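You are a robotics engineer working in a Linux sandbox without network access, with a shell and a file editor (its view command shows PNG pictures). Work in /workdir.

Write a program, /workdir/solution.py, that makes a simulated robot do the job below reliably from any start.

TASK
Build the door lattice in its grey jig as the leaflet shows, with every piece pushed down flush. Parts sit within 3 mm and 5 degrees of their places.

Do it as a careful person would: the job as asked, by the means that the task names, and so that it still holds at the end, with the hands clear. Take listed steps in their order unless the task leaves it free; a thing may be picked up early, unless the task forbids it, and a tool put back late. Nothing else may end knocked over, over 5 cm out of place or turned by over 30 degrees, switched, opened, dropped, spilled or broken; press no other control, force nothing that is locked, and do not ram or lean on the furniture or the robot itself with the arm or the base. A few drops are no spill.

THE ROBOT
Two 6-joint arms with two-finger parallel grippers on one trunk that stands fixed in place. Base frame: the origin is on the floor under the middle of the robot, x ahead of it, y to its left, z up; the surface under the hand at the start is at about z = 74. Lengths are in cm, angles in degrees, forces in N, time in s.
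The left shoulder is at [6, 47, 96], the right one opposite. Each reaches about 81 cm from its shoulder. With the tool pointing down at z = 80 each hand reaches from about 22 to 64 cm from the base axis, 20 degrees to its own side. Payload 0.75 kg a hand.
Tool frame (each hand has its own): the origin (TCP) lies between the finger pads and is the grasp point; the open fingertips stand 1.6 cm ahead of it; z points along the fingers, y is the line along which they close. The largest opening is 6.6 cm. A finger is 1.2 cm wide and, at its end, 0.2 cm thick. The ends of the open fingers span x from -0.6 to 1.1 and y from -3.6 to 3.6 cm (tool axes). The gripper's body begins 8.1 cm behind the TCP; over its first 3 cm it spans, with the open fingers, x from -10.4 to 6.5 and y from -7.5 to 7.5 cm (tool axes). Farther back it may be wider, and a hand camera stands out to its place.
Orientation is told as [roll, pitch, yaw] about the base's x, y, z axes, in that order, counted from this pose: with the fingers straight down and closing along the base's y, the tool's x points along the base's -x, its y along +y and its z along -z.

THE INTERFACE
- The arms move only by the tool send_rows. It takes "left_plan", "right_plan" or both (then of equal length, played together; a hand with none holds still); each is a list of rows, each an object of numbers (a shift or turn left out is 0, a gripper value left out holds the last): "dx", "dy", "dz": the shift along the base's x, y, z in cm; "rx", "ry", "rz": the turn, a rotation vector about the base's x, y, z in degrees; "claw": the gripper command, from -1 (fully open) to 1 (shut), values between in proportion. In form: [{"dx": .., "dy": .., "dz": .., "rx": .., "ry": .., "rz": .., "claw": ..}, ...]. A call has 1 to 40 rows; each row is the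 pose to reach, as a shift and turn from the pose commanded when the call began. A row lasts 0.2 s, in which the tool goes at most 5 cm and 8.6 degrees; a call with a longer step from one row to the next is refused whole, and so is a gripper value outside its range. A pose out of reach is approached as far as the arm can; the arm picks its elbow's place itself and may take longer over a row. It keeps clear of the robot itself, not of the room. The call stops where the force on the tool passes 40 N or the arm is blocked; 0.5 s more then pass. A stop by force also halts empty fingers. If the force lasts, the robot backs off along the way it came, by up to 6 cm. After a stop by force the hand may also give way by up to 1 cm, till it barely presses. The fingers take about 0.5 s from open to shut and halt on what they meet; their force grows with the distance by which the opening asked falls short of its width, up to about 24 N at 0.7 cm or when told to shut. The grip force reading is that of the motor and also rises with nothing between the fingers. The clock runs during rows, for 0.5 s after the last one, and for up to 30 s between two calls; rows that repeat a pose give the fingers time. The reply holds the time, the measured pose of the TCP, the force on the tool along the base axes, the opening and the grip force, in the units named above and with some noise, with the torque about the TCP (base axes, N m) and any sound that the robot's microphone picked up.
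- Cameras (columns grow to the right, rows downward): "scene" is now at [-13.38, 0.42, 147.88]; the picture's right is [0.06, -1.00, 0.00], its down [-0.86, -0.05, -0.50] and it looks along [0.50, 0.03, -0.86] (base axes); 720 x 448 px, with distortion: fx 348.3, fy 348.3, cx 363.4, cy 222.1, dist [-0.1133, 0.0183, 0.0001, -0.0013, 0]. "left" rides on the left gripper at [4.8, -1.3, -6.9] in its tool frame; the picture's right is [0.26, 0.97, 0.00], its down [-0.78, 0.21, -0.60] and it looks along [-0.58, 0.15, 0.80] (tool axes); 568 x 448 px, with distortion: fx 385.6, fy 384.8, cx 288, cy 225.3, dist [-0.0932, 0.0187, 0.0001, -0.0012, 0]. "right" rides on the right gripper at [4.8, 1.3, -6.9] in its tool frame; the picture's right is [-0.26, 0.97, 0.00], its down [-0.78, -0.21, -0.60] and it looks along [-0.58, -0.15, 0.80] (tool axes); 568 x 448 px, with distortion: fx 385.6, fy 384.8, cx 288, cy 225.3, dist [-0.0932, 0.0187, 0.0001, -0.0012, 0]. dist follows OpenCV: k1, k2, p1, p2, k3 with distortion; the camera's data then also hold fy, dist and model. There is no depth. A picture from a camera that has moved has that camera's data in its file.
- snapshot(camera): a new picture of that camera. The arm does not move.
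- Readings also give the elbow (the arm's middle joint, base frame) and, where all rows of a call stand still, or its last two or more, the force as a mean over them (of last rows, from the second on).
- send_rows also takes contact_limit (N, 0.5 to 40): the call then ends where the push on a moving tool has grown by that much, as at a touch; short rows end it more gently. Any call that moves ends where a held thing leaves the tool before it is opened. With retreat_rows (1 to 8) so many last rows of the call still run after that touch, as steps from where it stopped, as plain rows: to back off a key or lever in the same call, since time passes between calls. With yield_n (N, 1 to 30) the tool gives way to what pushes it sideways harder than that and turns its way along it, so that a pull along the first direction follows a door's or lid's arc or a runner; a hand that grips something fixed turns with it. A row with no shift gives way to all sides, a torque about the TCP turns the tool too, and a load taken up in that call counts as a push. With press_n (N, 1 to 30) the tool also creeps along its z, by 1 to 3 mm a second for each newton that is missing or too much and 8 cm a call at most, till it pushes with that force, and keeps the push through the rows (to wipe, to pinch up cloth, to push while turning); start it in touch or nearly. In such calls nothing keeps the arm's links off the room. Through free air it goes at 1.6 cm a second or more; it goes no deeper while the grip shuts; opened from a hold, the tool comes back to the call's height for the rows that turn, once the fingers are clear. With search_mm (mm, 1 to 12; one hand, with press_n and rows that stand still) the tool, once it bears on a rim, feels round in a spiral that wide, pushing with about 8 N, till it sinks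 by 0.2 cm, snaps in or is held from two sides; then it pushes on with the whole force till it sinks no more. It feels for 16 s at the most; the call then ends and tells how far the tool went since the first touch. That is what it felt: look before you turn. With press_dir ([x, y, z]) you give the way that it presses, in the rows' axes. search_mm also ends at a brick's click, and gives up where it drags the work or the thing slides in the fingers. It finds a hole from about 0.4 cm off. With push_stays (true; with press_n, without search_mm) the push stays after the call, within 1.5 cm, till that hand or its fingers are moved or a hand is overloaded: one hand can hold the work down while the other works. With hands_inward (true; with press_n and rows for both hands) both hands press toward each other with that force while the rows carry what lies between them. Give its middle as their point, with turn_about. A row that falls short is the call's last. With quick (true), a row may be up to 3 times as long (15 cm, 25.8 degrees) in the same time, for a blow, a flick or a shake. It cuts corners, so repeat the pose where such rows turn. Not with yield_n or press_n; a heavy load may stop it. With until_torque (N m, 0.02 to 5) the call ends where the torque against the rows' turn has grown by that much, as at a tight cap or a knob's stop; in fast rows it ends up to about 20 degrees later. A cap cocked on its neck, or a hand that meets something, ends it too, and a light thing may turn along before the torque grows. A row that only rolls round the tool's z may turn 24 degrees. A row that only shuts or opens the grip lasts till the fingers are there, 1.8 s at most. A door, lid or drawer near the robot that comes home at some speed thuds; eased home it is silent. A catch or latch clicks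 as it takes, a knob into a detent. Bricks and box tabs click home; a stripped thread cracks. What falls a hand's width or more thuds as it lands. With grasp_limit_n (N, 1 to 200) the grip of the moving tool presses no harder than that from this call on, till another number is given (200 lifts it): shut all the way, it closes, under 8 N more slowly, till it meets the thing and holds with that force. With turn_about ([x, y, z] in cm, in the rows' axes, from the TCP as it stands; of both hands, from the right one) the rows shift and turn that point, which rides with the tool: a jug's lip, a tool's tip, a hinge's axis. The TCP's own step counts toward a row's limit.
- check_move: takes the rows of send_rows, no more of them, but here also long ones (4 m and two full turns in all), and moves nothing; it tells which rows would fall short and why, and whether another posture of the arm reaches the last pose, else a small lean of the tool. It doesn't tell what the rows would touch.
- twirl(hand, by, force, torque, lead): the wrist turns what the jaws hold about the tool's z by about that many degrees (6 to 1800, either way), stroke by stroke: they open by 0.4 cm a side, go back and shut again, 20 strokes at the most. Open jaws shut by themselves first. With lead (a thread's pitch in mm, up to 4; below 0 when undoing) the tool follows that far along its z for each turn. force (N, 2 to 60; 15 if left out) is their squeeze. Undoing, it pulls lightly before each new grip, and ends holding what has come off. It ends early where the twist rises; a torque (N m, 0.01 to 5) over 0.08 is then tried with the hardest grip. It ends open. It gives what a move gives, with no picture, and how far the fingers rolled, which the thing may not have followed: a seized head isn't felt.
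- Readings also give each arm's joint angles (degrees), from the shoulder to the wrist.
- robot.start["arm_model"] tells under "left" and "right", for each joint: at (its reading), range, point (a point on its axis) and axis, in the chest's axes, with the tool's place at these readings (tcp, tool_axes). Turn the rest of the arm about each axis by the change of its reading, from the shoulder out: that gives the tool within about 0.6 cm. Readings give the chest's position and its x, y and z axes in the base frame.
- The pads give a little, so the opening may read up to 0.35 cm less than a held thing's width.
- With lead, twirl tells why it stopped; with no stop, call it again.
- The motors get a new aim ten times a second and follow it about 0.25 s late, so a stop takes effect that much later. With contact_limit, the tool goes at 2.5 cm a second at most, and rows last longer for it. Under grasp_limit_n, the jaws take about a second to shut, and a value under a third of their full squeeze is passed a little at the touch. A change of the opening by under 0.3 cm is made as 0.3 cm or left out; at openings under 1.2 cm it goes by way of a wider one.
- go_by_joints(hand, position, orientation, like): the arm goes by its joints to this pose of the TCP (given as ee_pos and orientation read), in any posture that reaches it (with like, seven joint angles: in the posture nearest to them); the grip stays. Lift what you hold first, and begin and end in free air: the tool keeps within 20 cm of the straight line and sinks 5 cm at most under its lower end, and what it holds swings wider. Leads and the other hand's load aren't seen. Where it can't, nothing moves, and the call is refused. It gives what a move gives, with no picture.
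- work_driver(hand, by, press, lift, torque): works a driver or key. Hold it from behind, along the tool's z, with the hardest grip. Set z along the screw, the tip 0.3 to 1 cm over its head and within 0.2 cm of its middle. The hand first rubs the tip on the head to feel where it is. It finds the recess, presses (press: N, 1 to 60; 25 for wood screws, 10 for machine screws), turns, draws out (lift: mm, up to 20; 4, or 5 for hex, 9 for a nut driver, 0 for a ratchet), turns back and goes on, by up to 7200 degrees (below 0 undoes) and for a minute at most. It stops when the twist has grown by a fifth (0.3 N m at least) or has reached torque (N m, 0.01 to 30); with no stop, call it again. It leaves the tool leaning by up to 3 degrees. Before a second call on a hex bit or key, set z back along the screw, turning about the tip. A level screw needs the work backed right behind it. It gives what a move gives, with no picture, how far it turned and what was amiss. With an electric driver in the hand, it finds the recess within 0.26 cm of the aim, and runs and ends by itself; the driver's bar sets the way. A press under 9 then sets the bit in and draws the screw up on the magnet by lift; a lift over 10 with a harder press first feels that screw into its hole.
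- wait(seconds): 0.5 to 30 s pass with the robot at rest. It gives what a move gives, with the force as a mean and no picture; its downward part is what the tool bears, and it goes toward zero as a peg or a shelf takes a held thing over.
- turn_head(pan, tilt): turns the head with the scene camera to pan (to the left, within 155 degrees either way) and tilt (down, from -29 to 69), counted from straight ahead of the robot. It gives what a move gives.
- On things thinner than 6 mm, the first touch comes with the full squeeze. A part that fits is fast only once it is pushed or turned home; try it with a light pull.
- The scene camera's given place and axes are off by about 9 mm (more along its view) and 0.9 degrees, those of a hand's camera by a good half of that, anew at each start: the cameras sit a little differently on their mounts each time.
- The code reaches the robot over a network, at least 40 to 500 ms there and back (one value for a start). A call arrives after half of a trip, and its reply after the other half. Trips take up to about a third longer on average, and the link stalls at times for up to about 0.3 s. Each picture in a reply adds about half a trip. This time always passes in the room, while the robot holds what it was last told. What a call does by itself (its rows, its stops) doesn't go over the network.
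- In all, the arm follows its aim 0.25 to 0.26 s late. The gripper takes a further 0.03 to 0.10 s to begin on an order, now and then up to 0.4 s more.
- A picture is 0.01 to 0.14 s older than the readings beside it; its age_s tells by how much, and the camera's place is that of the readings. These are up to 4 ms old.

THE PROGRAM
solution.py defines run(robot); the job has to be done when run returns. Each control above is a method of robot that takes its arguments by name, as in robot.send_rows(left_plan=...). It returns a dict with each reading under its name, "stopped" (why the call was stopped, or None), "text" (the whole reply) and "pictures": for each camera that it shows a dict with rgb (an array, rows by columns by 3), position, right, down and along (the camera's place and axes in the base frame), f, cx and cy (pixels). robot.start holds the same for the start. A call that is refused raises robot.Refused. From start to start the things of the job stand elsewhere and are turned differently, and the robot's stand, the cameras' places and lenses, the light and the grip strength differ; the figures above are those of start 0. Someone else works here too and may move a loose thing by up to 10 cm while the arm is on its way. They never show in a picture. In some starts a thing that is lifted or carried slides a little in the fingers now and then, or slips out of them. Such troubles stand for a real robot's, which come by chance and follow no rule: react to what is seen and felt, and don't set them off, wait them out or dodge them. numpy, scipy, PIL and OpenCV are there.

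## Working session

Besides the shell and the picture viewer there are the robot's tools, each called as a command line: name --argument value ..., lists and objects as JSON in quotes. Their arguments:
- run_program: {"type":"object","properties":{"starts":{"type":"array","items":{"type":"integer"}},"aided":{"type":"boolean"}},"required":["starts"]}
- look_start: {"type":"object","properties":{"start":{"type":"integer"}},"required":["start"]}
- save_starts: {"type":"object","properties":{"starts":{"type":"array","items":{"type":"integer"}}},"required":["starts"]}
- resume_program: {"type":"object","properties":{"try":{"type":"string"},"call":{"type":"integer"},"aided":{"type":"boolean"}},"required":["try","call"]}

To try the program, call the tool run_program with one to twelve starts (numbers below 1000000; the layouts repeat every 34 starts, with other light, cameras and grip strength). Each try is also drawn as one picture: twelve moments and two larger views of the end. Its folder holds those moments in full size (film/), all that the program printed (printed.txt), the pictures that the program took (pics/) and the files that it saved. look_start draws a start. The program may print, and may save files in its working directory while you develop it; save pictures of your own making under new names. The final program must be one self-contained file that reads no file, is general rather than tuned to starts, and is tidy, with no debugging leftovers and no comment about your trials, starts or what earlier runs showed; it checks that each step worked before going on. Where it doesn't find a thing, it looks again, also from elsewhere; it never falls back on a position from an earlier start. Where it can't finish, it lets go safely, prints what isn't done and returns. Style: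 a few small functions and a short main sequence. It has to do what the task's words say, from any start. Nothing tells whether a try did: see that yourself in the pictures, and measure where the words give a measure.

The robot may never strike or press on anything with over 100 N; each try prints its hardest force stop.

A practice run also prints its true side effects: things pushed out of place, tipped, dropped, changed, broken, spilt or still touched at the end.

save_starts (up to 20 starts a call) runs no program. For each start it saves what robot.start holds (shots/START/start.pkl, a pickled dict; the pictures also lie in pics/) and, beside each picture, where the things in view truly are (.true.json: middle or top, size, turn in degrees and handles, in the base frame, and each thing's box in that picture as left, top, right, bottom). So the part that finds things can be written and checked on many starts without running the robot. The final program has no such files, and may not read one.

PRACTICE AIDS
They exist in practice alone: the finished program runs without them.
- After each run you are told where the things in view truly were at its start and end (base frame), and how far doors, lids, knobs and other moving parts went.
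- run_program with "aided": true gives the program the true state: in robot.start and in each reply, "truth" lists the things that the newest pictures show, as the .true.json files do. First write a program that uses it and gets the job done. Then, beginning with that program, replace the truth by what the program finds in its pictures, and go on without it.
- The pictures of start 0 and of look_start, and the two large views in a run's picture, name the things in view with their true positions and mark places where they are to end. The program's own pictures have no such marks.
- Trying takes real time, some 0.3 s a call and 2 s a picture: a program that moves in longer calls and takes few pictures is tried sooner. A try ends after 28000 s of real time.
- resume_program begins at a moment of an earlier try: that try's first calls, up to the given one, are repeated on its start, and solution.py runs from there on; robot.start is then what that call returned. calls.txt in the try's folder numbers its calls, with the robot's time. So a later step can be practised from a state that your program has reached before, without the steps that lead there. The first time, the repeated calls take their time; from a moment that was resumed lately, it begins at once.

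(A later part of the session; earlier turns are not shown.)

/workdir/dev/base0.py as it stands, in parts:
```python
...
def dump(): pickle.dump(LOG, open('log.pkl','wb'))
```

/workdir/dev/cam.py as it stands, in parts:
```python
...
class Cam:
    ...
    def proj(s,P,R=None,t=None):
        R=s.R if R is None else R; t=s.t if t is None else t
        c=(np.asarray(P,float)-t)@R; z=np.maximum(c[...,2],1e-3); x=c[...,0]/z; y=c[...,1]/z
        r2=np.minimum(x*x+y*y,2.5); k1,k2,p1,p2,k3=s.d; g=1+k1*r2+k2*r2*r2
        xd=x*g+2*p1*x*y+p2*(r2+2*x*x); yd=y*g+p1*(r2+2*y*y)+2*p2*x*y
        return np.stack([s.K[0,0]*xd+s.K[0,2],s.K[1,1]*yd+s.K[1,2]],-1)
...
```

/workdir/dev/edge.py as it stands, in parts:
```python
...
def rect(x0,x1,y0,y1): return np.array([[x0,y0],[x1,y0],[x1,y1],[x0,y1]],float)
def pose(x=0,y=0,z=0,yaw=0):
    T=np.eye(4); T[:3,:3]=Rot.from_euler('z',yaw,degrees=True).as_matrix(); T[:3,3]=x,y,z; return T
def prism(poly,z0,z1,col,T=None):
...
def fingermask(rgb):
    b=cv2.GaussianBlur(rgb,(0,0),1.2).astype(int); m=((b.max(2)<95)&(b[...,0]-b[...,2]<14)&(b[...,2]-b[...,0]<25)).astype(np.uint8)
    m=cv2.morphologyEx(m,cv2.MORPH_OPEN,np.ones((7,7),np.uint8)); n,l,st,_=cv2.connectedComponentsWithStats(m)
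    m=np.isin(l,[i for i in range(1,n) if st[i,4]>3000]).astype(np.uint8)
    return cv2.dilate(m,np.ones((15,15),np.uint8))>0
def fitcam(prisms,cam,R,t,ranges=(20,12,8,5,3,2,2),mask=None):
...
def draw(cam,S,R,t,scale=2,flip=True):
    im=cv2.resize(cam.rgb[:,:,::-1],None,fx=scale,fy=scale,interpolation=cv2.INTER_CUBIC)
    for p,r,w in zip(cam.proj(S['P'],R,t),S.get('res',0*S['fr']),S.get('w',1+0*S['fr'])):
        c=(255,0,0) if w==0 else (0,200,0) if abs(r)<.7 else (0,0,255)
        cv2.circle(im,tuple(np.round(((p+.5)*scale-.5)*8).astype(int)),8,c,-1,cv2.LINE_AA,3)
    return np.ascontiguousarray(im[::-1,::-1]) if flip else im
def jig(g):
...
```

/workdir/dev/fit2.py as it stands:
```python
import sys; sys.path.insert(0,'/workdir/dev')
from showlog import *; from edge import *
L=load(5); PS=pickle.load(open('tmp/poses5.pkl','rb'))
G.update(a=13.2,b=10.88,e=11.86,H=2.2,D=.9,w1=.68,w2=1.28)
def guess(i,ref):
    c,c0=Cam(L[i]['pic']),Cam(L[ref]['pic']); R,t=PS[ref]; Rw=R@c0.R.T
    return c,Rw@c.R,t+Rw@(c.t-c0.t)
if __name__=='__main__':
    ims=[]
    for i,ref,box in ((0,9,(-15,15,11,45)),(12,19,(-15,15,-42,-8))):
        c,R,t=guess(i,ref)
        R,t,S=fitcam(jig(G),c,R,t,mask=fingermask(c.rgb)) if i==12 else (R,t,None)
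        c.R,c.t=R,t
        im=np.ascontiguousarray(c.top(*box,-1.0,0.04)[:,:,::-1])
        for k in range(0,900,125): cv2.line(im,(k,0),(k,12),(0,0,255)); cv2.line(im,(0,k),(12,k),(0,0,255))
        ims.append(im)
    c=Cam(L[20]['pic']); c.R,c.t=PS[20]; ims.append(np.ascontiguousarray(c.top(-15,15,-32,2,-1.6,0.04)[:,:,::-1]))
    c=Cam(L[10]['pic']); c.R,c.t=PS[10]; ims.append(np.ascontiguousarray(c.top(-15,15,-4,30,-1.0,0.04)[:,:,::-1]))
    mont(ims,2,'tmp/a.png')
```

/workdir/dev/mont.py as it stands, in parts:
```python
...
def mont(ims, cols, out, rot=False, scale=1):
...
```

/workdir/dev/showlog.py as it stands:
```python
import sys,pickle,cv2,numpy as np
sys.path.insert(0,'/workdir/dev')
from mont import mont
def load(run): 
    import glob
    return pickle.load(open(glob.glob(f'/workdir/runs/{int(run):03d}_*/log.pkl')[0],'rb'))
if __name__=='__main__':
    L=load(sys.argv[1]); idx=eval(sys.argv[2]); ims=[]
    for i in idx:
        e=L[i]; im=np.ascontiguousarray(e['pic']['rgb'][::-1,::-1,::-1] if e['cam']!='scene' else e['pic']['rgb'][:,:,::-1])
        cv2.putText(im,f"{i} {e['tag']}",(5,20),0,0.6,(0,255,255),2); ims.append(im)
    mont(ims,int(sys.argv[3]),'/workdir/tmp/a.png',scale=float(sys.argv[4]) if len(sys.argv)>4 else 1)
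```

View /workdir/tmp/a.png

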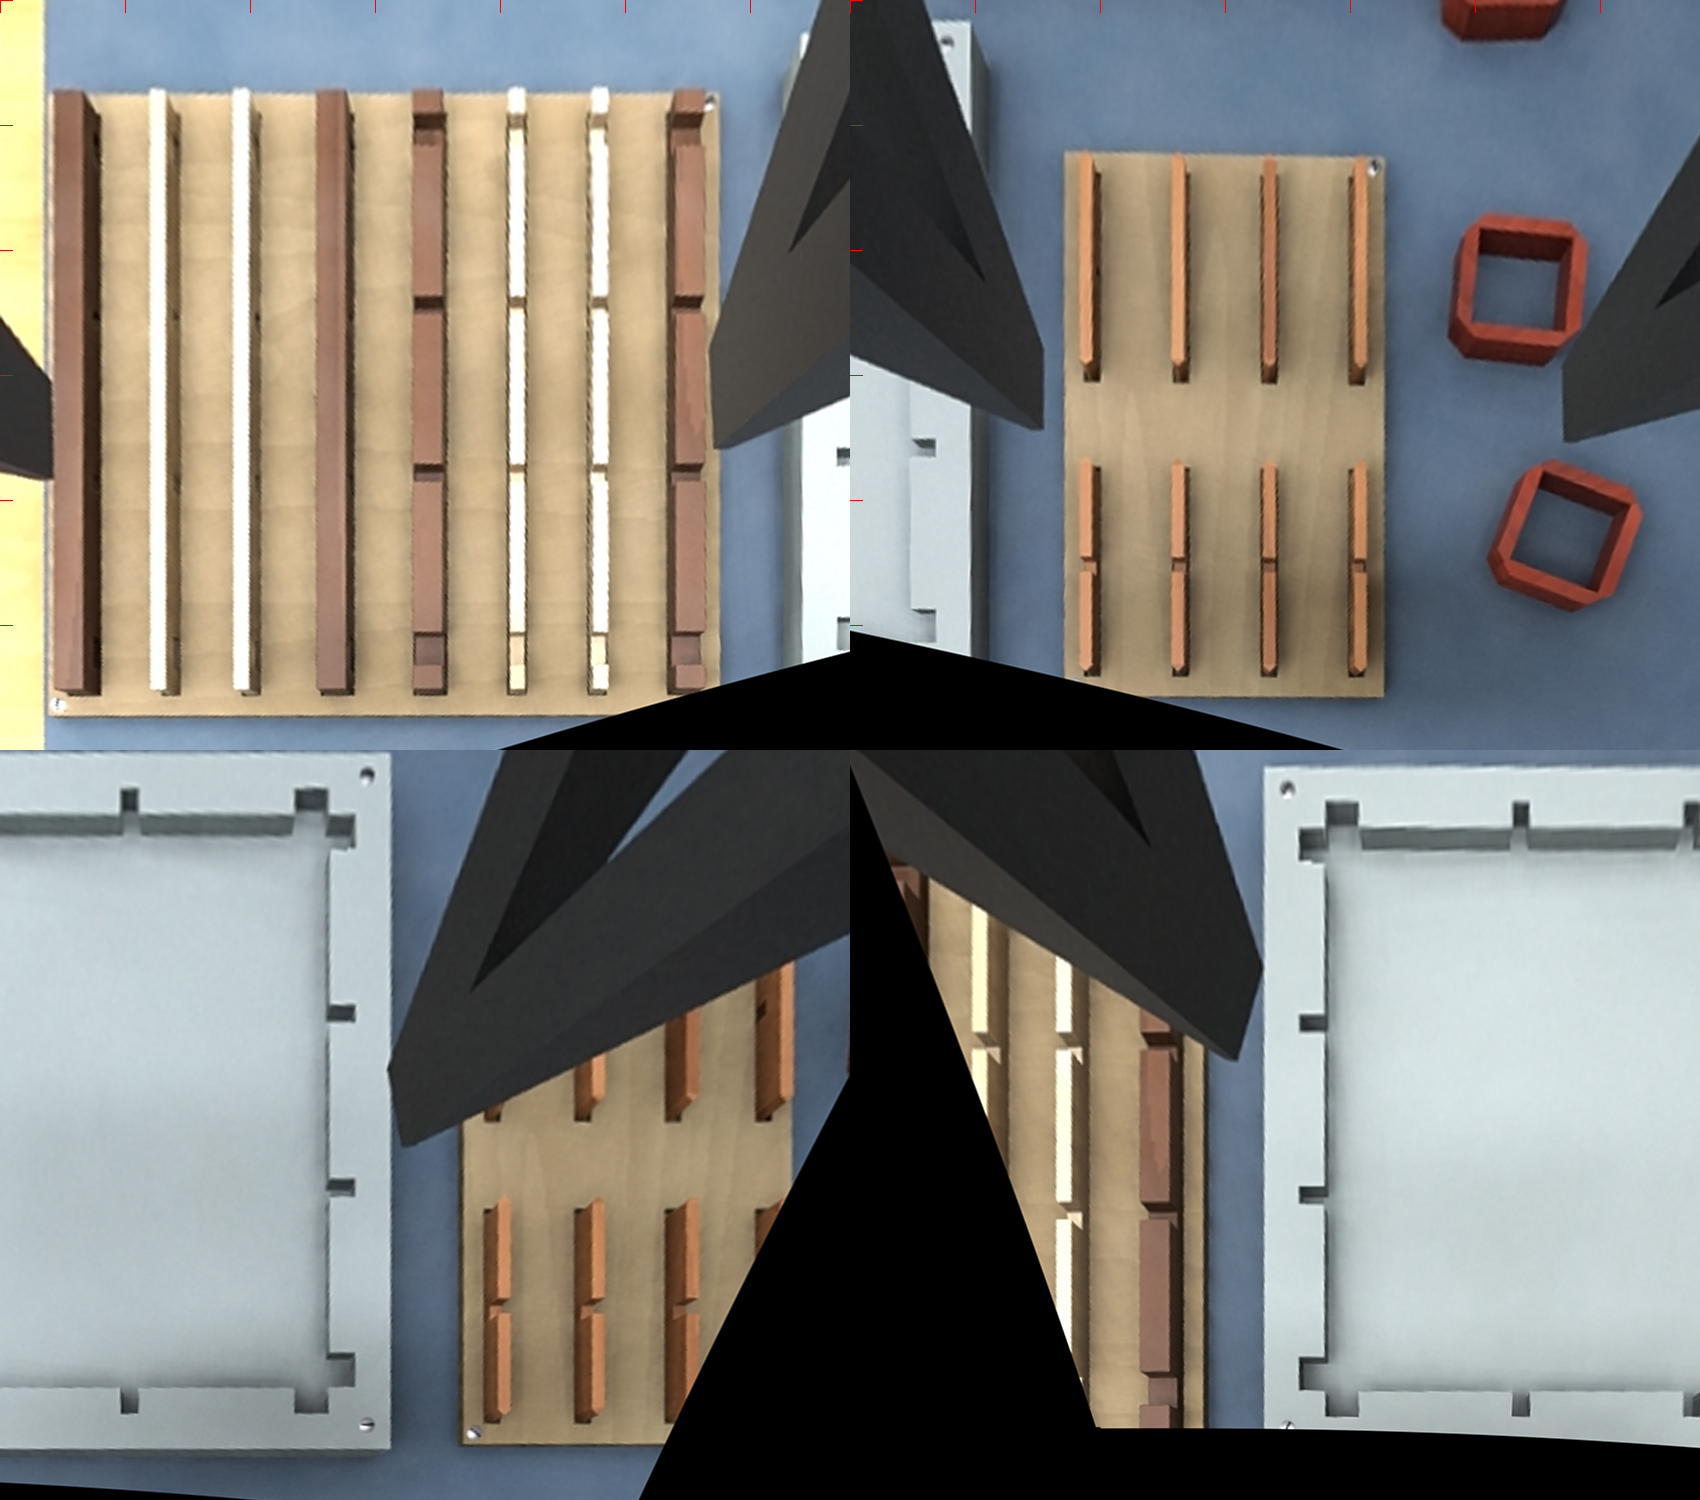

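```bash
cd /workdir; cat > dev/fit3.py <<'EOF'
import sys; sys.path.insert(0,'/workdir/dev')
from fit2 import *
import edge
def bar(g,dark,up,T):
    w=(g['W'] if dark else g['w'])/2; col='dark' if dark else 'light'; h=g['h']; l=g['L']/2; nd=g['nd']
    c=[-l,-10.2-g['n2']/2,-10.2+g['n2']/2,-3.3-g['n1']/2,-3.3+g['n1']/2]; c+=[-x for x in c[::-1]]
    out=[prism(rect(-l,l,-w,w),*((0,h-nd) if up else (nd,h)),col,T)]
    for i in range(0,10,2): out.append(prism(rect(c[i],c[i+1],-w,w),0,h,col,T))
    return out
def strip(g,up,T):
    w=g['sw']/2; l=g['sL']/2; n=g['sn']/2; h=g['sh']; nd=g['snd']; p=g['sp']
    half=np.array([[n,-w],[l-p,-w],[l,0],[l-p,w],[n,w]])
    return [prism(half,0,h,'strip',T),prism(-half,0,h,'strip',T),prism(rect(-n-.1,n+.1,-w,w),*((0,h-nd) if up else (nd,h)),'strip',T)]
def bartray(g):
    out=[prism(rect(g['bx0'],g['bx1'],g['by0'],g['by1']),-g['H'],g['bz'],'tray')]
    for i in range(8): out+=bar(g,i%4 in(0,3),i<4,pose(g[f'x{i}'],g[f'y{i}'],g['btop']-g['h']))
    return out
def striptray(g):
    out=[prism(rect(g['sx0'],g['sx1'],g['sy0'],g['sy1']),-g['H'],g['sz'],'tray')]
    for i in range(8): out+=strip(g,i<4,pose(g[f'u{i}'],g[f'v{i}'],g['stop']-g['sh']))
    return out
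g=dict(G,W=1.2,w=.6,h=1.2,L=23.6,nd=.6,n1=.66,n2=1.26,bx0=-13.4,bx1=11.8,by0=16.0,by1=42.8,bz=-1.5,btop=-.6,
  sw=.5,sL=8.4,sn=.56,sh=1.2,snd=.6,sp=.25,sx0=-12.8,sx1=9.0,sy0=-29.3,sy1=-16.4,sz=-1.5,stop=-.6)
for i,y in enumerate([17.4,20.9,24.1,27.6,31.4,34.9,38.1,41.6]): g[f'x{i}']=-.8; g[f'y{i}']=y
for i in range(8): g[f'u{i}']=-7.8 if i<4 else 4.1; g[f'v{i}']=-17.6-3.6*(i%4)
def ba(res,g,keys,build,rng):
    Ss={}; M=build(g)
    for i,(cam,R,t) in res.items():
        R,t,S=fitcam(M,cam,R,t,(rng,),fingermask(cam.rgb)); res[i]=(cam,R,t); Ss[i]=S
    E0=np.concatenate([p['E'] for p in M]); dE=[]
    for k in keys:
        gg=dict(g); gg[k]+=.01; dE.append((np.concatenate([p['E'] for p in build(gg)])-E0)/.01)
    dE=np.array(dE); nk=len(keys); x=np.zeros(nk+6*len(res))
    def one(y,z,i):
        cam,R,t=res[i]; S=Ss[i]; E=E0[S['ei']]+np.tensordot(z,dE[:,S['ei']],1); P=E[:,0]+(E[:,1]-E[:,0])*S['fr'][:,None]
        return S['w']*((cam.proj(P,R@Rot.from_rotvec(y[:3]).as_matrix(),t+y[3:])-S['q'])*S['n']).sum(1)
    for it in range(4):
        A=np.eye(len(x))*1.; b=x*1.; rs=[]
        for k,i in enumerate(res):
            idx=np.r_[np.arange(nk),nk+6*k+np.arange(6)]; v=x[idx]; r=one(v[nk:],v[:nk],i); J=[]
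            for j in range(len(v)):
                u=v.copy(); u[j]+=1e-4; J.append((one(u[nk:],u[:nk],i)-r)/1e-4)
            J=np.array(J).T; w=1/(1+(r/max(.3,rng/5))**2); A[np.ix_(idx,idx)]+=J.T@(J*w[:,None]); b[idx]+=J.T@(w*r); rs.append(r)
        x-=np.linalg.solve(A,b)
    for k,d in zip(keys,x): g[k]+=d
    for k,(i,(cam,R,t)) in enumerate(list(res.items())):
        y=x[nk+6*k:][:6]; res[i]=(cam,R@Rot.from_rotvec(y[:3]).as_matrix(),t+y[3:])
    print(rng,np.median(np.abs(np.concatenate(rs))))
    return Ss
def chain(order,build,rngs=(25,20,12,8,5)):
    for i,ref in order:
        c,R,t=guess(i,ref); R,t,S=fitcam(build(g),c,R,t,rngs,fingermask(c.rgb)); PS[i]=(R,t)
def get(ids): return {i:(Cam(L[i]['pic']),*PS[i]) for i in ids}
if __name__=='__main__':
    out=[]
    bs=lambda g:jig(g)+striptray(g); ks=['sx0','sx1','sy0','sy1','sz','stop']+[f'{a}{i}' for a in 'uv' for i in range(8)]
    res=get([19,20,21,10,9])
    for rng in (10,6,4): ba(res,g,ks,bs,rng)
    chain([(23,21),(12,19),(13,12),(14,13),(15,22),(16,15)],bs)
    res.update(get([23,12,13,14,15,16]))
    for rng in (8,5,3,2,2): Ss=ba(res,g,ks+['sw','sL','sn','snd','sp','H'],bs,rng)
    for i,(c,R,t) in res.items(): PS[i]=(R,t)
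    out+=[draw(res[i][0],Ss[i],*res[i][1:]) for i in (13,16)]
    bb=lambda g:jig(g)+bartray(g); kb=['bx0','bx1','by0','by1','bz','btop']+[f'{a}{i}' for a in 'xy' for i in range(8)]
    chain([(8,9),(7,8),(6,7),(0,9),(1,0),(2,1)],bb)
    res=get([9,10,20,22,8,7,6,0,1,2])
    for rng in (12,8,6,4): Ss=ba(res,g,kb,bb,rng)
    for i,(c,R,t) in res.items(): PS[i]=(R,t)
    chain([(3,2),(4,3),(5,2)],bb); res.update(get([3,4,5]))
    for rng in (8,5,3,2,2): Ss=ba(res,g,kb+['W','w','L','nd','n1','n2'],bb,rng)
    for i,(c,R,t) in res.items(): PS[i]=(R,t)
    out+=[draw(res[i][0],Ss[i],*res[i][1:]) for i in (5,6)]
    print({k:round(float(v),3) for k,v in g.items()})
    pickle.dump((g,PS),open('tmp/fit3.pkl','wb'))
    mont(out,2,'tmp/a.png',scale=.75)
EOF
time python3 dev/fit3.py
```

```text
10 0.09049716695734317
6 0.08416216862092987
4 0.07971599405378037
8 0.21300828777479822
5 0.08301082798047624
3 0.09810736075479459
2 0.07062542573920381
2 0.0653328575009879
12 0.13686666274187975
8 0.28271989542041837
6 0.12794092168963095
4 0.22505490135771342
8 0.11122265429231781
5 0.28286116603076966
3 0.10013220090468837
2 0.1041614373154776
2 0.09506938072139902
{'a': 13.2, 'b': 10.88, 'e': 11.86, 'H': 2.091, 'D': 0.9, 'p1': 3.3, 'p2': 10.2, 'w1': 0.68, 'w2': 1.28, 'W': 1.163, 'w': 0.593, 'h': 1.2, 'L': 23.586, 'nd': 0.812, 'n1': 0.685, 'n2': 1.289, 'bx0': -13.196, 'bx1': 12.191, 'by0': 16.028, 'by1': 43.435, 'bz': -1.417, 'btop': -0.22, 'sw': 0.503, 'sL': 8.371, 'sn': 0.59, 'sh': 1.2, 'snd': 0.809, 'sp': 0.223, 'sx0': -12.763, 'sx1': 9.371, 'sy0': -29.506, 'sy1': -16.461, 'sz': -1.428, 'stop': -0.209, 'x0': -0.502, 'y0': 17.502, 'x1': -0.507, 'y1': 21.032, 'x2': -0.507, 'y2': 24.301, 'x3': -0.5, 'y3': 27.834, 'x4': -0.495, 'y4': 31.623, 'x5': -0.499, 'y5': 35.15, 'x6': -0.506, 'y6':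 38.425, 'x7': -0.494, 'y7': 41.962, 'u0': -7.694, 'v0': -17.594, 'u1': -7.697, 'v1': -21.179, 'u2': -7.69, 'v2': -24.789, 'u3': -7.692, 'v3': -28.369, 'u4': 4.295, 'v4': -17.599, 'u5': 4.297, 'v5': -21.182, 'u6': 4.291, 'v6': -24.794, 'u7': 4.284, 'v7': -28.369}
real	0m53.418s
user	1m13.392s
sys	0m0.232s
```

View /workdir/tmp/a.png

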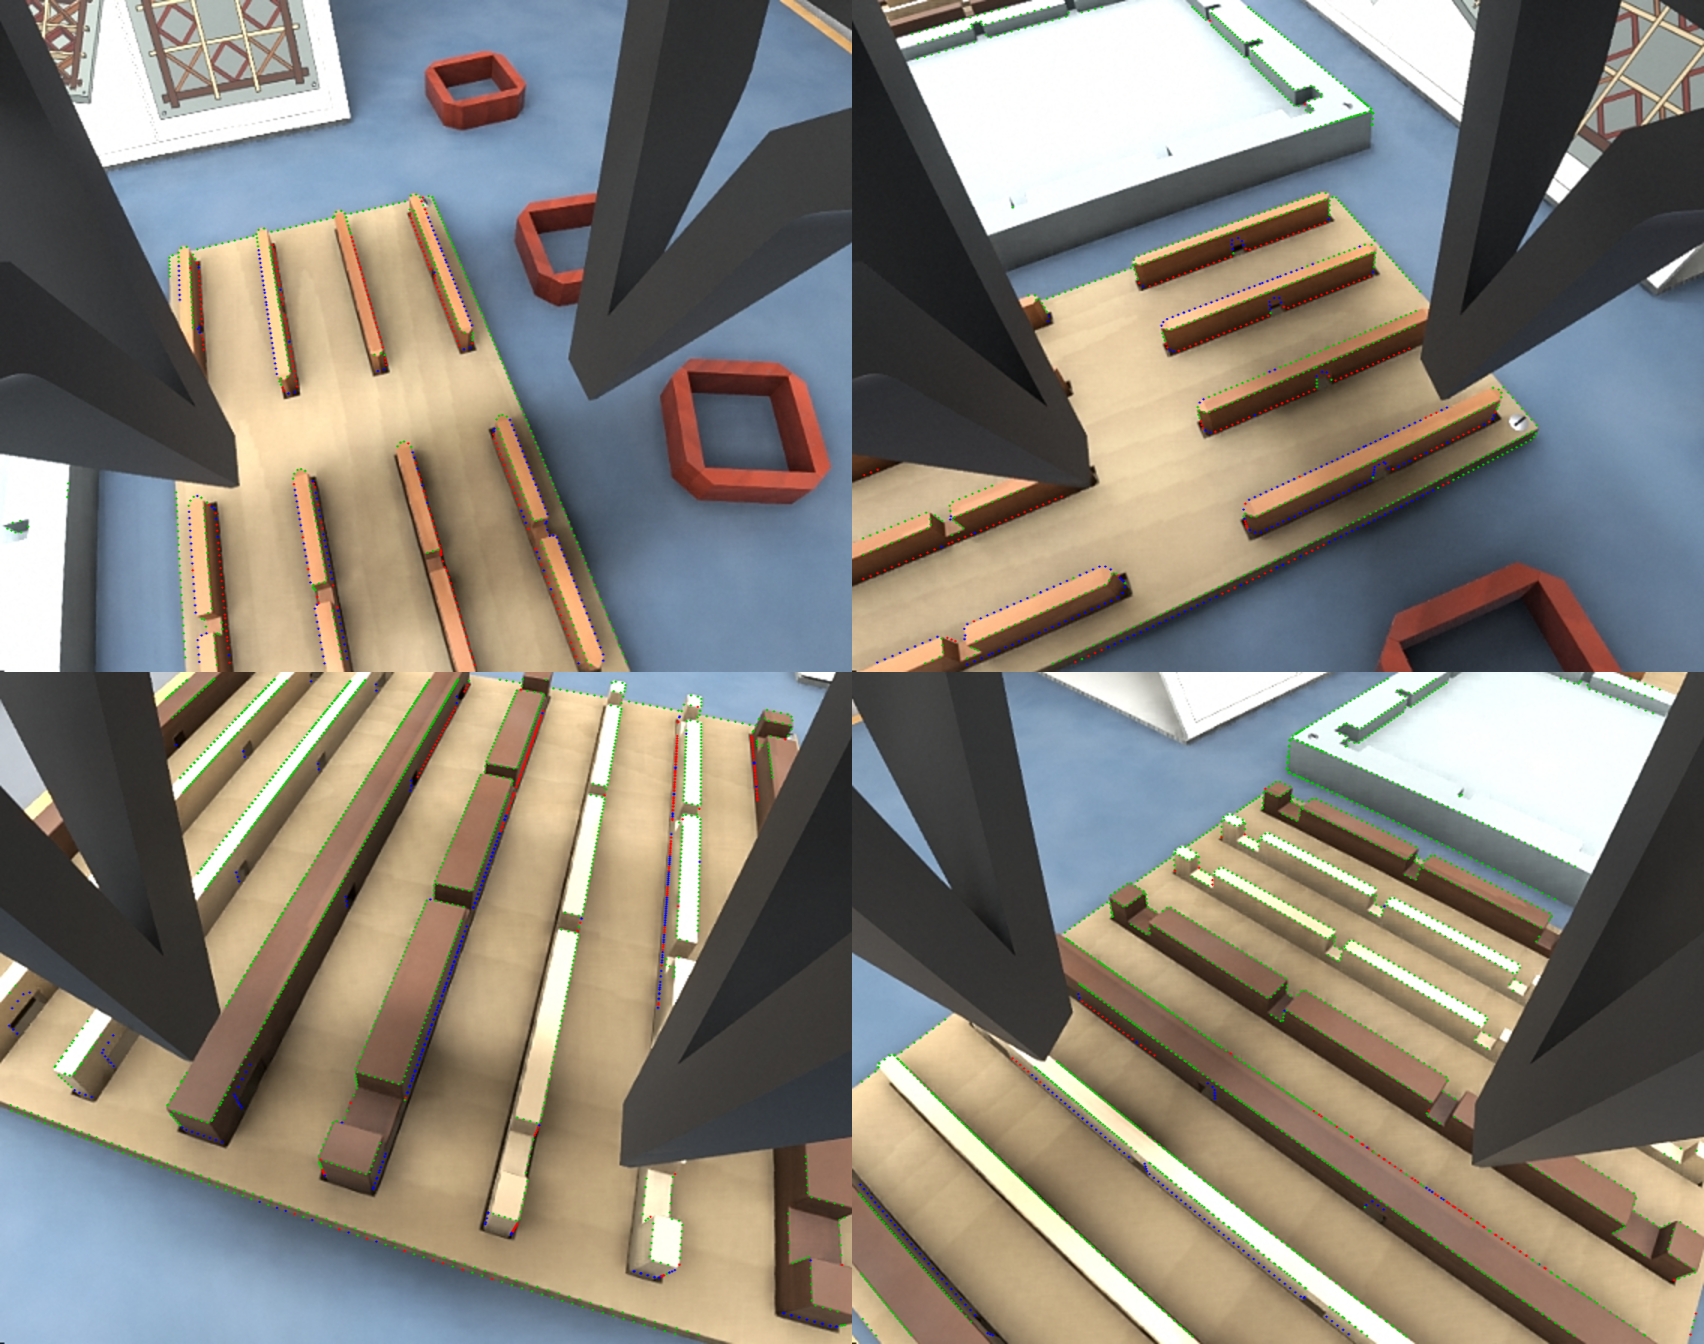

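```bash
cd /workdir; cat > dev/fit4.py <<'EOF'
import sys; sys.path.insert(0,'/workdir/dev')
from fit3 import *
g,PS=pickle.load(open('tmp/fit3.pkl','rb')); g['h']=g['sh']=1.6; g['H']=2.1
M=jig(g)+bartray(g)+striptray(g)
def coarse(c):
    res=.25; top=c.top(25,95,-60,65,75.5,res).astype(np.float32); s=top.sum(2)+1
    warm=np.clip((top[...,0]-top[...,2])/s*12,-1,1); warm[s<150]=0
    best=None
    for yaw in np.arange(-20,20.1,1):
        X,Y=np.meshgrid(np.arange(22,-22,-res),np.arange(50,-38,-res),indexing='ij'); a=np.radians(yaw)
        x=X*np.cos(a)+Y*np.sin(a); y=-X*np.sin(a)+Y*np.cos(a)
        box=lambda x0,x1,y0,y1,m=0:((x>x0-m)&(x<x1+m)&(y>y0-m)&(y<y1+m)).astype(np.float32)
        T=2*box(-13.2,12.2,16,43.4)-box(-13.2,12.2,16,43.4,2.5)+2*box(-12.8,9.4,-29.5,-16.5)-box(-12.8,9.4,-29.5,-16.5,2.5)
        r=cv2.matchTemplate(warm,T,cv2.TM_CCORR); _,v,_,l=cv2.minMaxLoc(r)
        if best is None or v>best[0]: best=(v,95-22-l[1]*res,65-50-l[0]*res,yaw)
    return best
ims=[]
for i in range(20):
    s=pickle.load(open(f'shots/{i}/start.pkl','rb')); c=Cam(s['pictures']['scene']); v,x,y,yaw=coarse(c)
    T=np.linalg.inv(pose(x,y,76.1,yaw)); R=T[:3,:3]@c.R; t=T[:3,:3]@c.t+T[:3,3]
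    R,t,S=fitcam(M,c,R,t,(5,3,3,2,2),fingermask(c.rgb)); Rw=c.R@R.T; p=c.t-Rw@t
    d=p-c.t; p2=c.t+d*(76.1-c.t[2])/d[2]
    print(i,(x,y,yaw),np.round(p,1),np.round(p2,1),np.round(Rot.from_matrix(Rw).as_rotvec(degrees=True),1),round(np.mean((np.abs(S['res'])<.6)&(S['w']>0)),2))
EOF
time python3 dev/fit4.py
```

```text
0 (56.5, -4.0, np.float64(1.0)) [58.3 -4.5 75.2] [57.4 -4.5 76.1] [-1.2 -0.3  0.1] 0.96
1 (56.5, -2.75, np.float64(1.0)) [55.6 -2.5 78.3] [57.7 -2.6 76.1] [-0.5 -0.1  0.6] 0.94
2 (55.75, -4.5, np.float64(-1.0)) [56.2 -4.7 76.7] [56.7 -4.8 76.1] [-0.3 -0.5 -0.8] 0.94
3 (56.0, -0.5, np.float64(1.0)) [55.8 -0.6 77.4] [57.  -0.6 76.1] [ 1.  -0.4  0.5] 0.9
4 (56.75, -3.75, np.float64(-1.0)) [56.7 -3.8 77.5] [58.  -3.9 76.1] [-0.1 -0.5 -1.1] 0.93
5 (54.5, -1.5, np.float64(1.0)) [54.6 -1.5 76.8] [55.3 -1.5 76.1] [0.4 0.2 0.5] 0.95
6 (57.5, -4.25, np.float64(1.0)) [57.  -4.1 77.5] [58.4 -4.2 76.1] [-0.6 -0.3 -0.3] 0.94
7 (54.5, -2.0, np.float64(1.0)) [55.5 -2.4 75.9] [55.3 -2.3 76.1] [0.  0.4 0.5] 0.92
8 (56.5, -3.5, np.float64(1.0)) [57.  -3.7 76.4] [57.3 -3.7 76.1] [-0.4 -0.1  0.5] 0.99
9 (55.5, -2.0, np.float64(-1.0)) [56.1 -2.2 76.7] [56.7 -2.2 76.1] [ 0.2 -0.1 -0.3] 0.95
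10 (56.5, -3.0, np.float64(1.0)) [56.3 -3.  77.2] [57.3 -3.  76.1] [-0.  -0.6 -0. ] 0.89
11 (57.75, -3.0, np.float64(1.0)) [57.9 -3.  77. ] [58.7 -3.1 76.1] [-2.2 -1.7 -1.6] 0.63
12 (55.0, -3.25, np.float64(1.0)) [56.2 -3.6 75.5] [55.7 -3.6 76.1] [-0.9  0.2 -0.1] 0.94
13 (55.75, -3.25, np.float64(1.0)) [55.6 -3.2 77.3] [56.7 -3.2 76.1] [-0.4  0.5  0.7] 0.91
14 (55.25, -2.25, np.float64(1.0)) [55.7 -2.5 76.3] [55.9 -2.5 76.1] [ 0.3 -0.   0.2] 0.92
15 (54.75, -1.75, np.float64(0.0)) [55.3 -1.8 76.7] [55.8 -1.8 76.1] [ 0.5 -0.3  0.3] 0.92
16 (56.25, -3.5, np.float64(-1.0)) [57.7 -3.8 75.6] [57.2 -3.8 76.1] [-0.3 -0.5 -1.1] 0.94
17 (56.25, -2.25, np.float64(-1.0)) [57.1 -2.4 76.4] [57.4 -2.4 76.1] [ 0.4 -0.5  0.1] 0.93
18 (55.5, -1.5, np.float64(1.0)) [57.7 -2.4 74.6] [56.3 -2.3 76.1] [0.1 0.3 0.7] 0.94
19 (57.0, -2.25, np.float64(1.0)) [56.7 -2.2 77.2] [57.8 -2.2 76.1] [-0.1 -0.1 -0.1] 0.91
real	0m20.020s
user	0m19.887s
sys	0m0.255s
```

```bash
cd /workdir; cat > dev/base1.py <<'EOF'
import numpy as np, json, pickle
from scipy.spatial.transform import Rotation as Rot
R0 = np.diag([-1., 1., -1.])
def ori(rpy): return Rot.from_euler('xyz', rpy, degrees=True).as_matrix() @ R0
def rz(a): c,s=np.cos(a),np.sin(a); return np.array([[c,-s,0],[s,c,0],[0,0,1.]])
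def ry(a): c,s=np.cos(a),np.sin(a); return np.array([[c,0,s],[0,1.,0],[-s,0,c]])
def lean(az, tilt, yaw):
    a=np.radians(az)
    return Rot.from_rotvec(np.radians(tilt)*np.array([np.sin(a),-np.cos(a),0])).as_matrix()@ori([0,0,yaw])
SH={'left':np.array([6,47,96.]),'right':np.array([6,-47,96.])}
def fk(h,q):
    q=np.radians(q); R=rz(q[0])@ry(q[1]); p=SH[h]+R@[5.955,0,30]; R=R@ry(q[2]); p=p+R@[0,0,30]
    R=R@rz(q[3])@ry(q[4])@rz(q[5]); return p+R@[0,0,19.98],R
def ik(h,p,R):
    w=np.array(p)-19.98*R[:,2]-SH[h]; q0=np.arctan2(w[1],w[0]); r=np.hypot(w[0],w[1]); d=np.hypot(r,w[2]); a=np.hypot(5.955,30); o=np.arctan2(5.955,30)
    e=np.arccos(np.clip((d*d-a*a-900)/(60*a),-1,1)); q1=np.arctan2(r,w[2])-np.arctan2(30*np.sin(e),a+30*np.cos(e))-o; q2=e+o
    M=(rz(q0)@ry(q1+q2)).T@R
    return np.degrees([q0,q1,q2,np.arctan2(M[1,2],M[0,2]),np.arccos(M[2,2]),np.arctan2(M[2,1],-M[2,0])])
LOG = []; MOV=[]
class Arm:
    def __init__(s, robot, name):
        s.robot, s.name = robot, name
        s.r = robot.start; s.verbose=True
        s.p = np.array(s.r[name+'_ee_pos'], float); s.R = ori(s.r[name+'_orientation'])
    def send(s, poses, claw=None, tag='', **kw):
        rows=[]
        for p,R in poses:
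            rows.append(dict(zip(('dx','dy','dz','rx','ry','rz'), map(float, np.r_[p-s.p, Rot.from_matrix(R@s.R.T).as_rotvec(degrees=True)]))))
            if claw is not None: rows[-1]['claw']=claw
        s.r = s.robot.send_rows(**{s.name+'_plan': rows}, **kw)
        s.p, s.R = poses[-1]
        r = s.r; n = s.name
        MOV.append(dict(tag=tag,h=n,p=s.p,R=s.R,r={k:v for k,v in r.items() if k!='pictures'}))
        if s.verbose: print(n, tag, 'cmd', np.round(s.p, 2), 'got', r[n+'_ee_pos'], r[n+'_orientation'], 'F', r[n+'_wrist_force'], 'q', r[n+'_joint angles'], 'w', r[n+'_grip_width'], r[n+'_finger_force'], r['stopped'] or '')
        return r
    def go(s, p, R=None, claw=None, step=3.0, turn=7.0, hold=0, **kw):
        R = s.R if R is None else R
        d = np.array(p, float)-s.p; w = Rot.from_matrix(R @ s.R.T).as_rotvec()
        n = int(max(1, np.ceil(np.linalg.norm(d)/step), np.ceil(np.degrees(np.linalg.norm(w))/turn)))
        return s.send([(s.p+d*min(i,n)/n, Rot.from_rotvec(w*min(i,n)/n).as_matrix()@s.R) for i in range(1,n+1+hold)],claw,**kw)
    def goq(s,qs,**kw): return s.send([fk(s.name,q) for q in qs],**kw)
    def snap(s, tag='', cam=None):
        pic = s.robot.snapshot(camera=cam or s.name)['pictures'][cam or s.name]
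        LOG.append(dict(tag=tag, cam=cam or s.name, pic=pic, r={k:v for k,v in s.r.items() if k not in('pictures',)}, p=s.p, R=s.R, k=len(MOV)-1))
        return pic
def dump(): pickle.dump(LOG, open('log.pkl','wb')); pickle.dump(MOV, open('mov.pkl','wb'))
EOF
cat dev/base1.py > solution.py; cat >> solution.py <<'EOF'
def run(robot):
    L, R = Arm(robot,'left'), Arm(robot,'right')
    L.go([35,35,100], ori([0,0,0]))
    R.go([49,-10,88], lean(45,8,45), hold=2); R.verbose=False
    q0=ik('right',R.p,R.R); print(q0)
    amp=np.array([1.2,1.2,1.5,4,4,4])
    seq=np.r_[np.arange(1,9),np.arange(7,-9,-1),np.arange(-7,1)]/8
    for j in range(6):
        for k,f in enumerate(seq):
            q=q0.copy(); q[j]+=f*amp[j]; R.goq([q],tag=f'j{j}')
            if k%4==3: R.snap(f'j{j}')
    for k in range(5):
        R.r=robot.wait(seconds=2); MOV.append(dict(tag='wait',h='right',p=R.p,R=R.R,r=R.r))
    for k in range(4):
        q=q0+np.random.default_rng(k).normal(size=6)*2
        R.goq([q,q],tag='jump')
        R.goq([q+amp*.8*(1-i/10)*(-1)**i for i in range(10) for _ in range(2)]+[q],tag='dither'); R.snap('dither')
    dump()
EOF
python3 - <<'EOF'
exec(open('/workdir/dev/base1.py').read())
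p,R=np.array([44.06,-7.98,97.17]),ori([2.7,-3.5,10.2]); print(ik('right',p,R), fk('right',ik('right',p,R))[0])
print(ik('left',[37.68,15.51,95.01],ori([-2.8,-44.8,-88.3])))
EOF
```

```text
[45.6504487  37.48903162 50.77126183  0.17236045 87.32368603 35.36653117] [44.06 -7.98 97.17]
[-28.36450437   9.64319508 111.26132671 -54.6922801   50.93099428
  94.20276257]
```

run_program --starts '[0]'

```text
start 0: the program crashed; ended at 254 s after 249 calls; force stops 0; side effects: none; picture: runs/006_start0/film.png
truly, at the start (base frame, cm): 
truly, at the end (base frame, cm): 
left  cmd [ 35.  35. 100.] got [34.96, 34.94, 100.32] [-0.6, 0.4, 0.2] F [6.8, -4.1, 2.5] q [22.1, -7.4, 0.0, 109.3, 0.8, 78.2, 22.1] w 6.6 0.2 
right  cmd [ 49. -10.  88.] got [48.47, -10.11, 87.66] [0.9, -7.1, 45.0] F [-10.8, -9.0, -0.3] q [40.5, 42.2, 0.0, 60.7, 1.6, 70.1, -5.1] w 6.6 0.1 
[40.49000216 42.42116473 59.7862438   0.66805287 69.81830443 -4.69677165]
Traceback (most recent call last):
  File "solution.py", line 63, in run
    R.goq([q+amp*.8*(1-i/10)*(-1)**i for i in range(10) for _ in range(2)]+[q],tag='dither'); R.snap('dither')
    ~~~~~^^^^^^^^^^^^^^^^^^^^^^^^^^^^^^^^^^^^^^^^^^^^^^^^^^^^^^^^^^^^^^^^^^^^^^^^^^^^^^^^^^^
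  File "solution.py", line 41, in goq
    def goq(s,qs,**kw): return s.send([fk(s.name,q) for q in qs],**kw)
                               ~~~~~~^^^^^^^^^^^^^^^^^^^^^^^^^^^^^^^^^
  File "solution.py", line 30, in send
    s.r = s.robot.send_rows(**{s.name+'_plan': rows}, **kw)
          ~~~~~~~~~~~~~~~~~^^^^^^^^^^^^^^^^^^^^^^^^^^^^^^^^
Refused: row 3 steps farther than a row can; nothing moved
```

```bash
cd /workdir; cat >> dev/base1.py <<'EOF'
def run(robot):
    try: main(robot)
    finally: dump()
EOF
cat dev/base1.py > solution.py; cat >> solution.py <<'EOF'
def main(robot):
    L, R = Arm(robot,'left'), Arm(robot,'right')
    L.go([35,35,100], ori([0,0,0]))
    R.go([49,-10,88], lean(45,8,45), hold=2); R.verbose=False
    q0=ik('right',R.p,R.R); print(q0)
    amp=np.array([1.0,1.0,1.5,3,2,3])
    seq=np.r_[np.arange(1,9),np.arange(7,-9,-1),np.arange(-7,1)]/8
    for j in range(6):
        for k,f in enumerate(seq):
            q=q0.copy(); q[j]+=f*amp[j]; R.goq([q],tag=f'j{j}')
            if k%4==3: R.snap(f'j{j}')
    for k in range(5):
        R.r=robot.wait(seconds=2); MOV.append(dict(tag='wait',h='right',p=R.p,R=R.R,r=R.r))
    for k in range(4):
        q=q0+np.random.default_rng(k).normal(size=6)*1.5
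        R.go(*fk('right',q),hold=1,tag='jump')
        R.goq([q+amp*.6*(1-i/10)*(-1)**i for i in range(10) for _ in range(2)]+[q],tag='dither'); R.snap('dither')
EOF
```

```text
(no output)
```

run_program --starts '[0]'

```text
start 0: the program ran to its end; ended at 280 s after 259 calls; force stops 0; side effects: none; picture: runs/007_start0/film.png
truly, at the start (base frame, cm): 
truly, at the end (base frame, cm): 
left  cmd [ 35.  35. 100.] got [34.92, 34.83, 100.31] [-0.6, 0.4, 0.0] F [6.7, -4.2, 2.5] q [22.4, -7.3, 0.0, 109.3, 0.7, 78.2, 22.2] w 6.6 0.2 
right  cmd [ 49. -10.  88.] got [48.46, -10.09, 87.68] [0.9, -7.1, 45.0] F [-10.5, -8.5, -0.5] q [40.5, 42.2, 0.0, 60.7, 1.6, 70.1, -5.1] w 6.6 0.1 
[40.49000216 42.42116473 59.7862438   0.66805287 69.81830443 -4.69677165]
```

```bash
cd /workdir; cat > dev/an1.py <<'EOF'
import sys,glob; sys.path.insert(0,'/workdir/dev')
exec(open('/workdir/dev/base1.py').read())
np.set_printoptions(precision=2,suppress=True,linewidth=200)
M=pickle.load(open(glob.glob(f'/workdir/runs/{int(sys.argv[1]):03d}_*/mov.pkl')[0],'rb'))
for m in M[1:]:
    h=m['h']; r=m['r']; qc=ik(h,m['p'],m['R']); qm=ik(h,r[h+'_ee_pos'],ori(r[h+'_orientation']))
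    if m['tag'][0]=='j' and m['tag']!='jump':
        j=int(m['tag'][1]); print(m['tag'],'%.2f %.2f'%(qc[j],qm[j]),qm-qc,r[h+'_wrist_force'])
    else: print(m['tag'],qm-qc,np.array(r[h+'_ee_pos'])-m['p'],r[h+'_wrist_force'])
EOF
python3 dev/an1.py 7
```

```text
Traceback (most recent call last):
  File "/workdir/dev/an1.py", line 7, in <module>
    if m['tag'][0]=='j' and m['tag']!='jump':
       ~~~~~~~~^^^
IndexError: string index out of range
```

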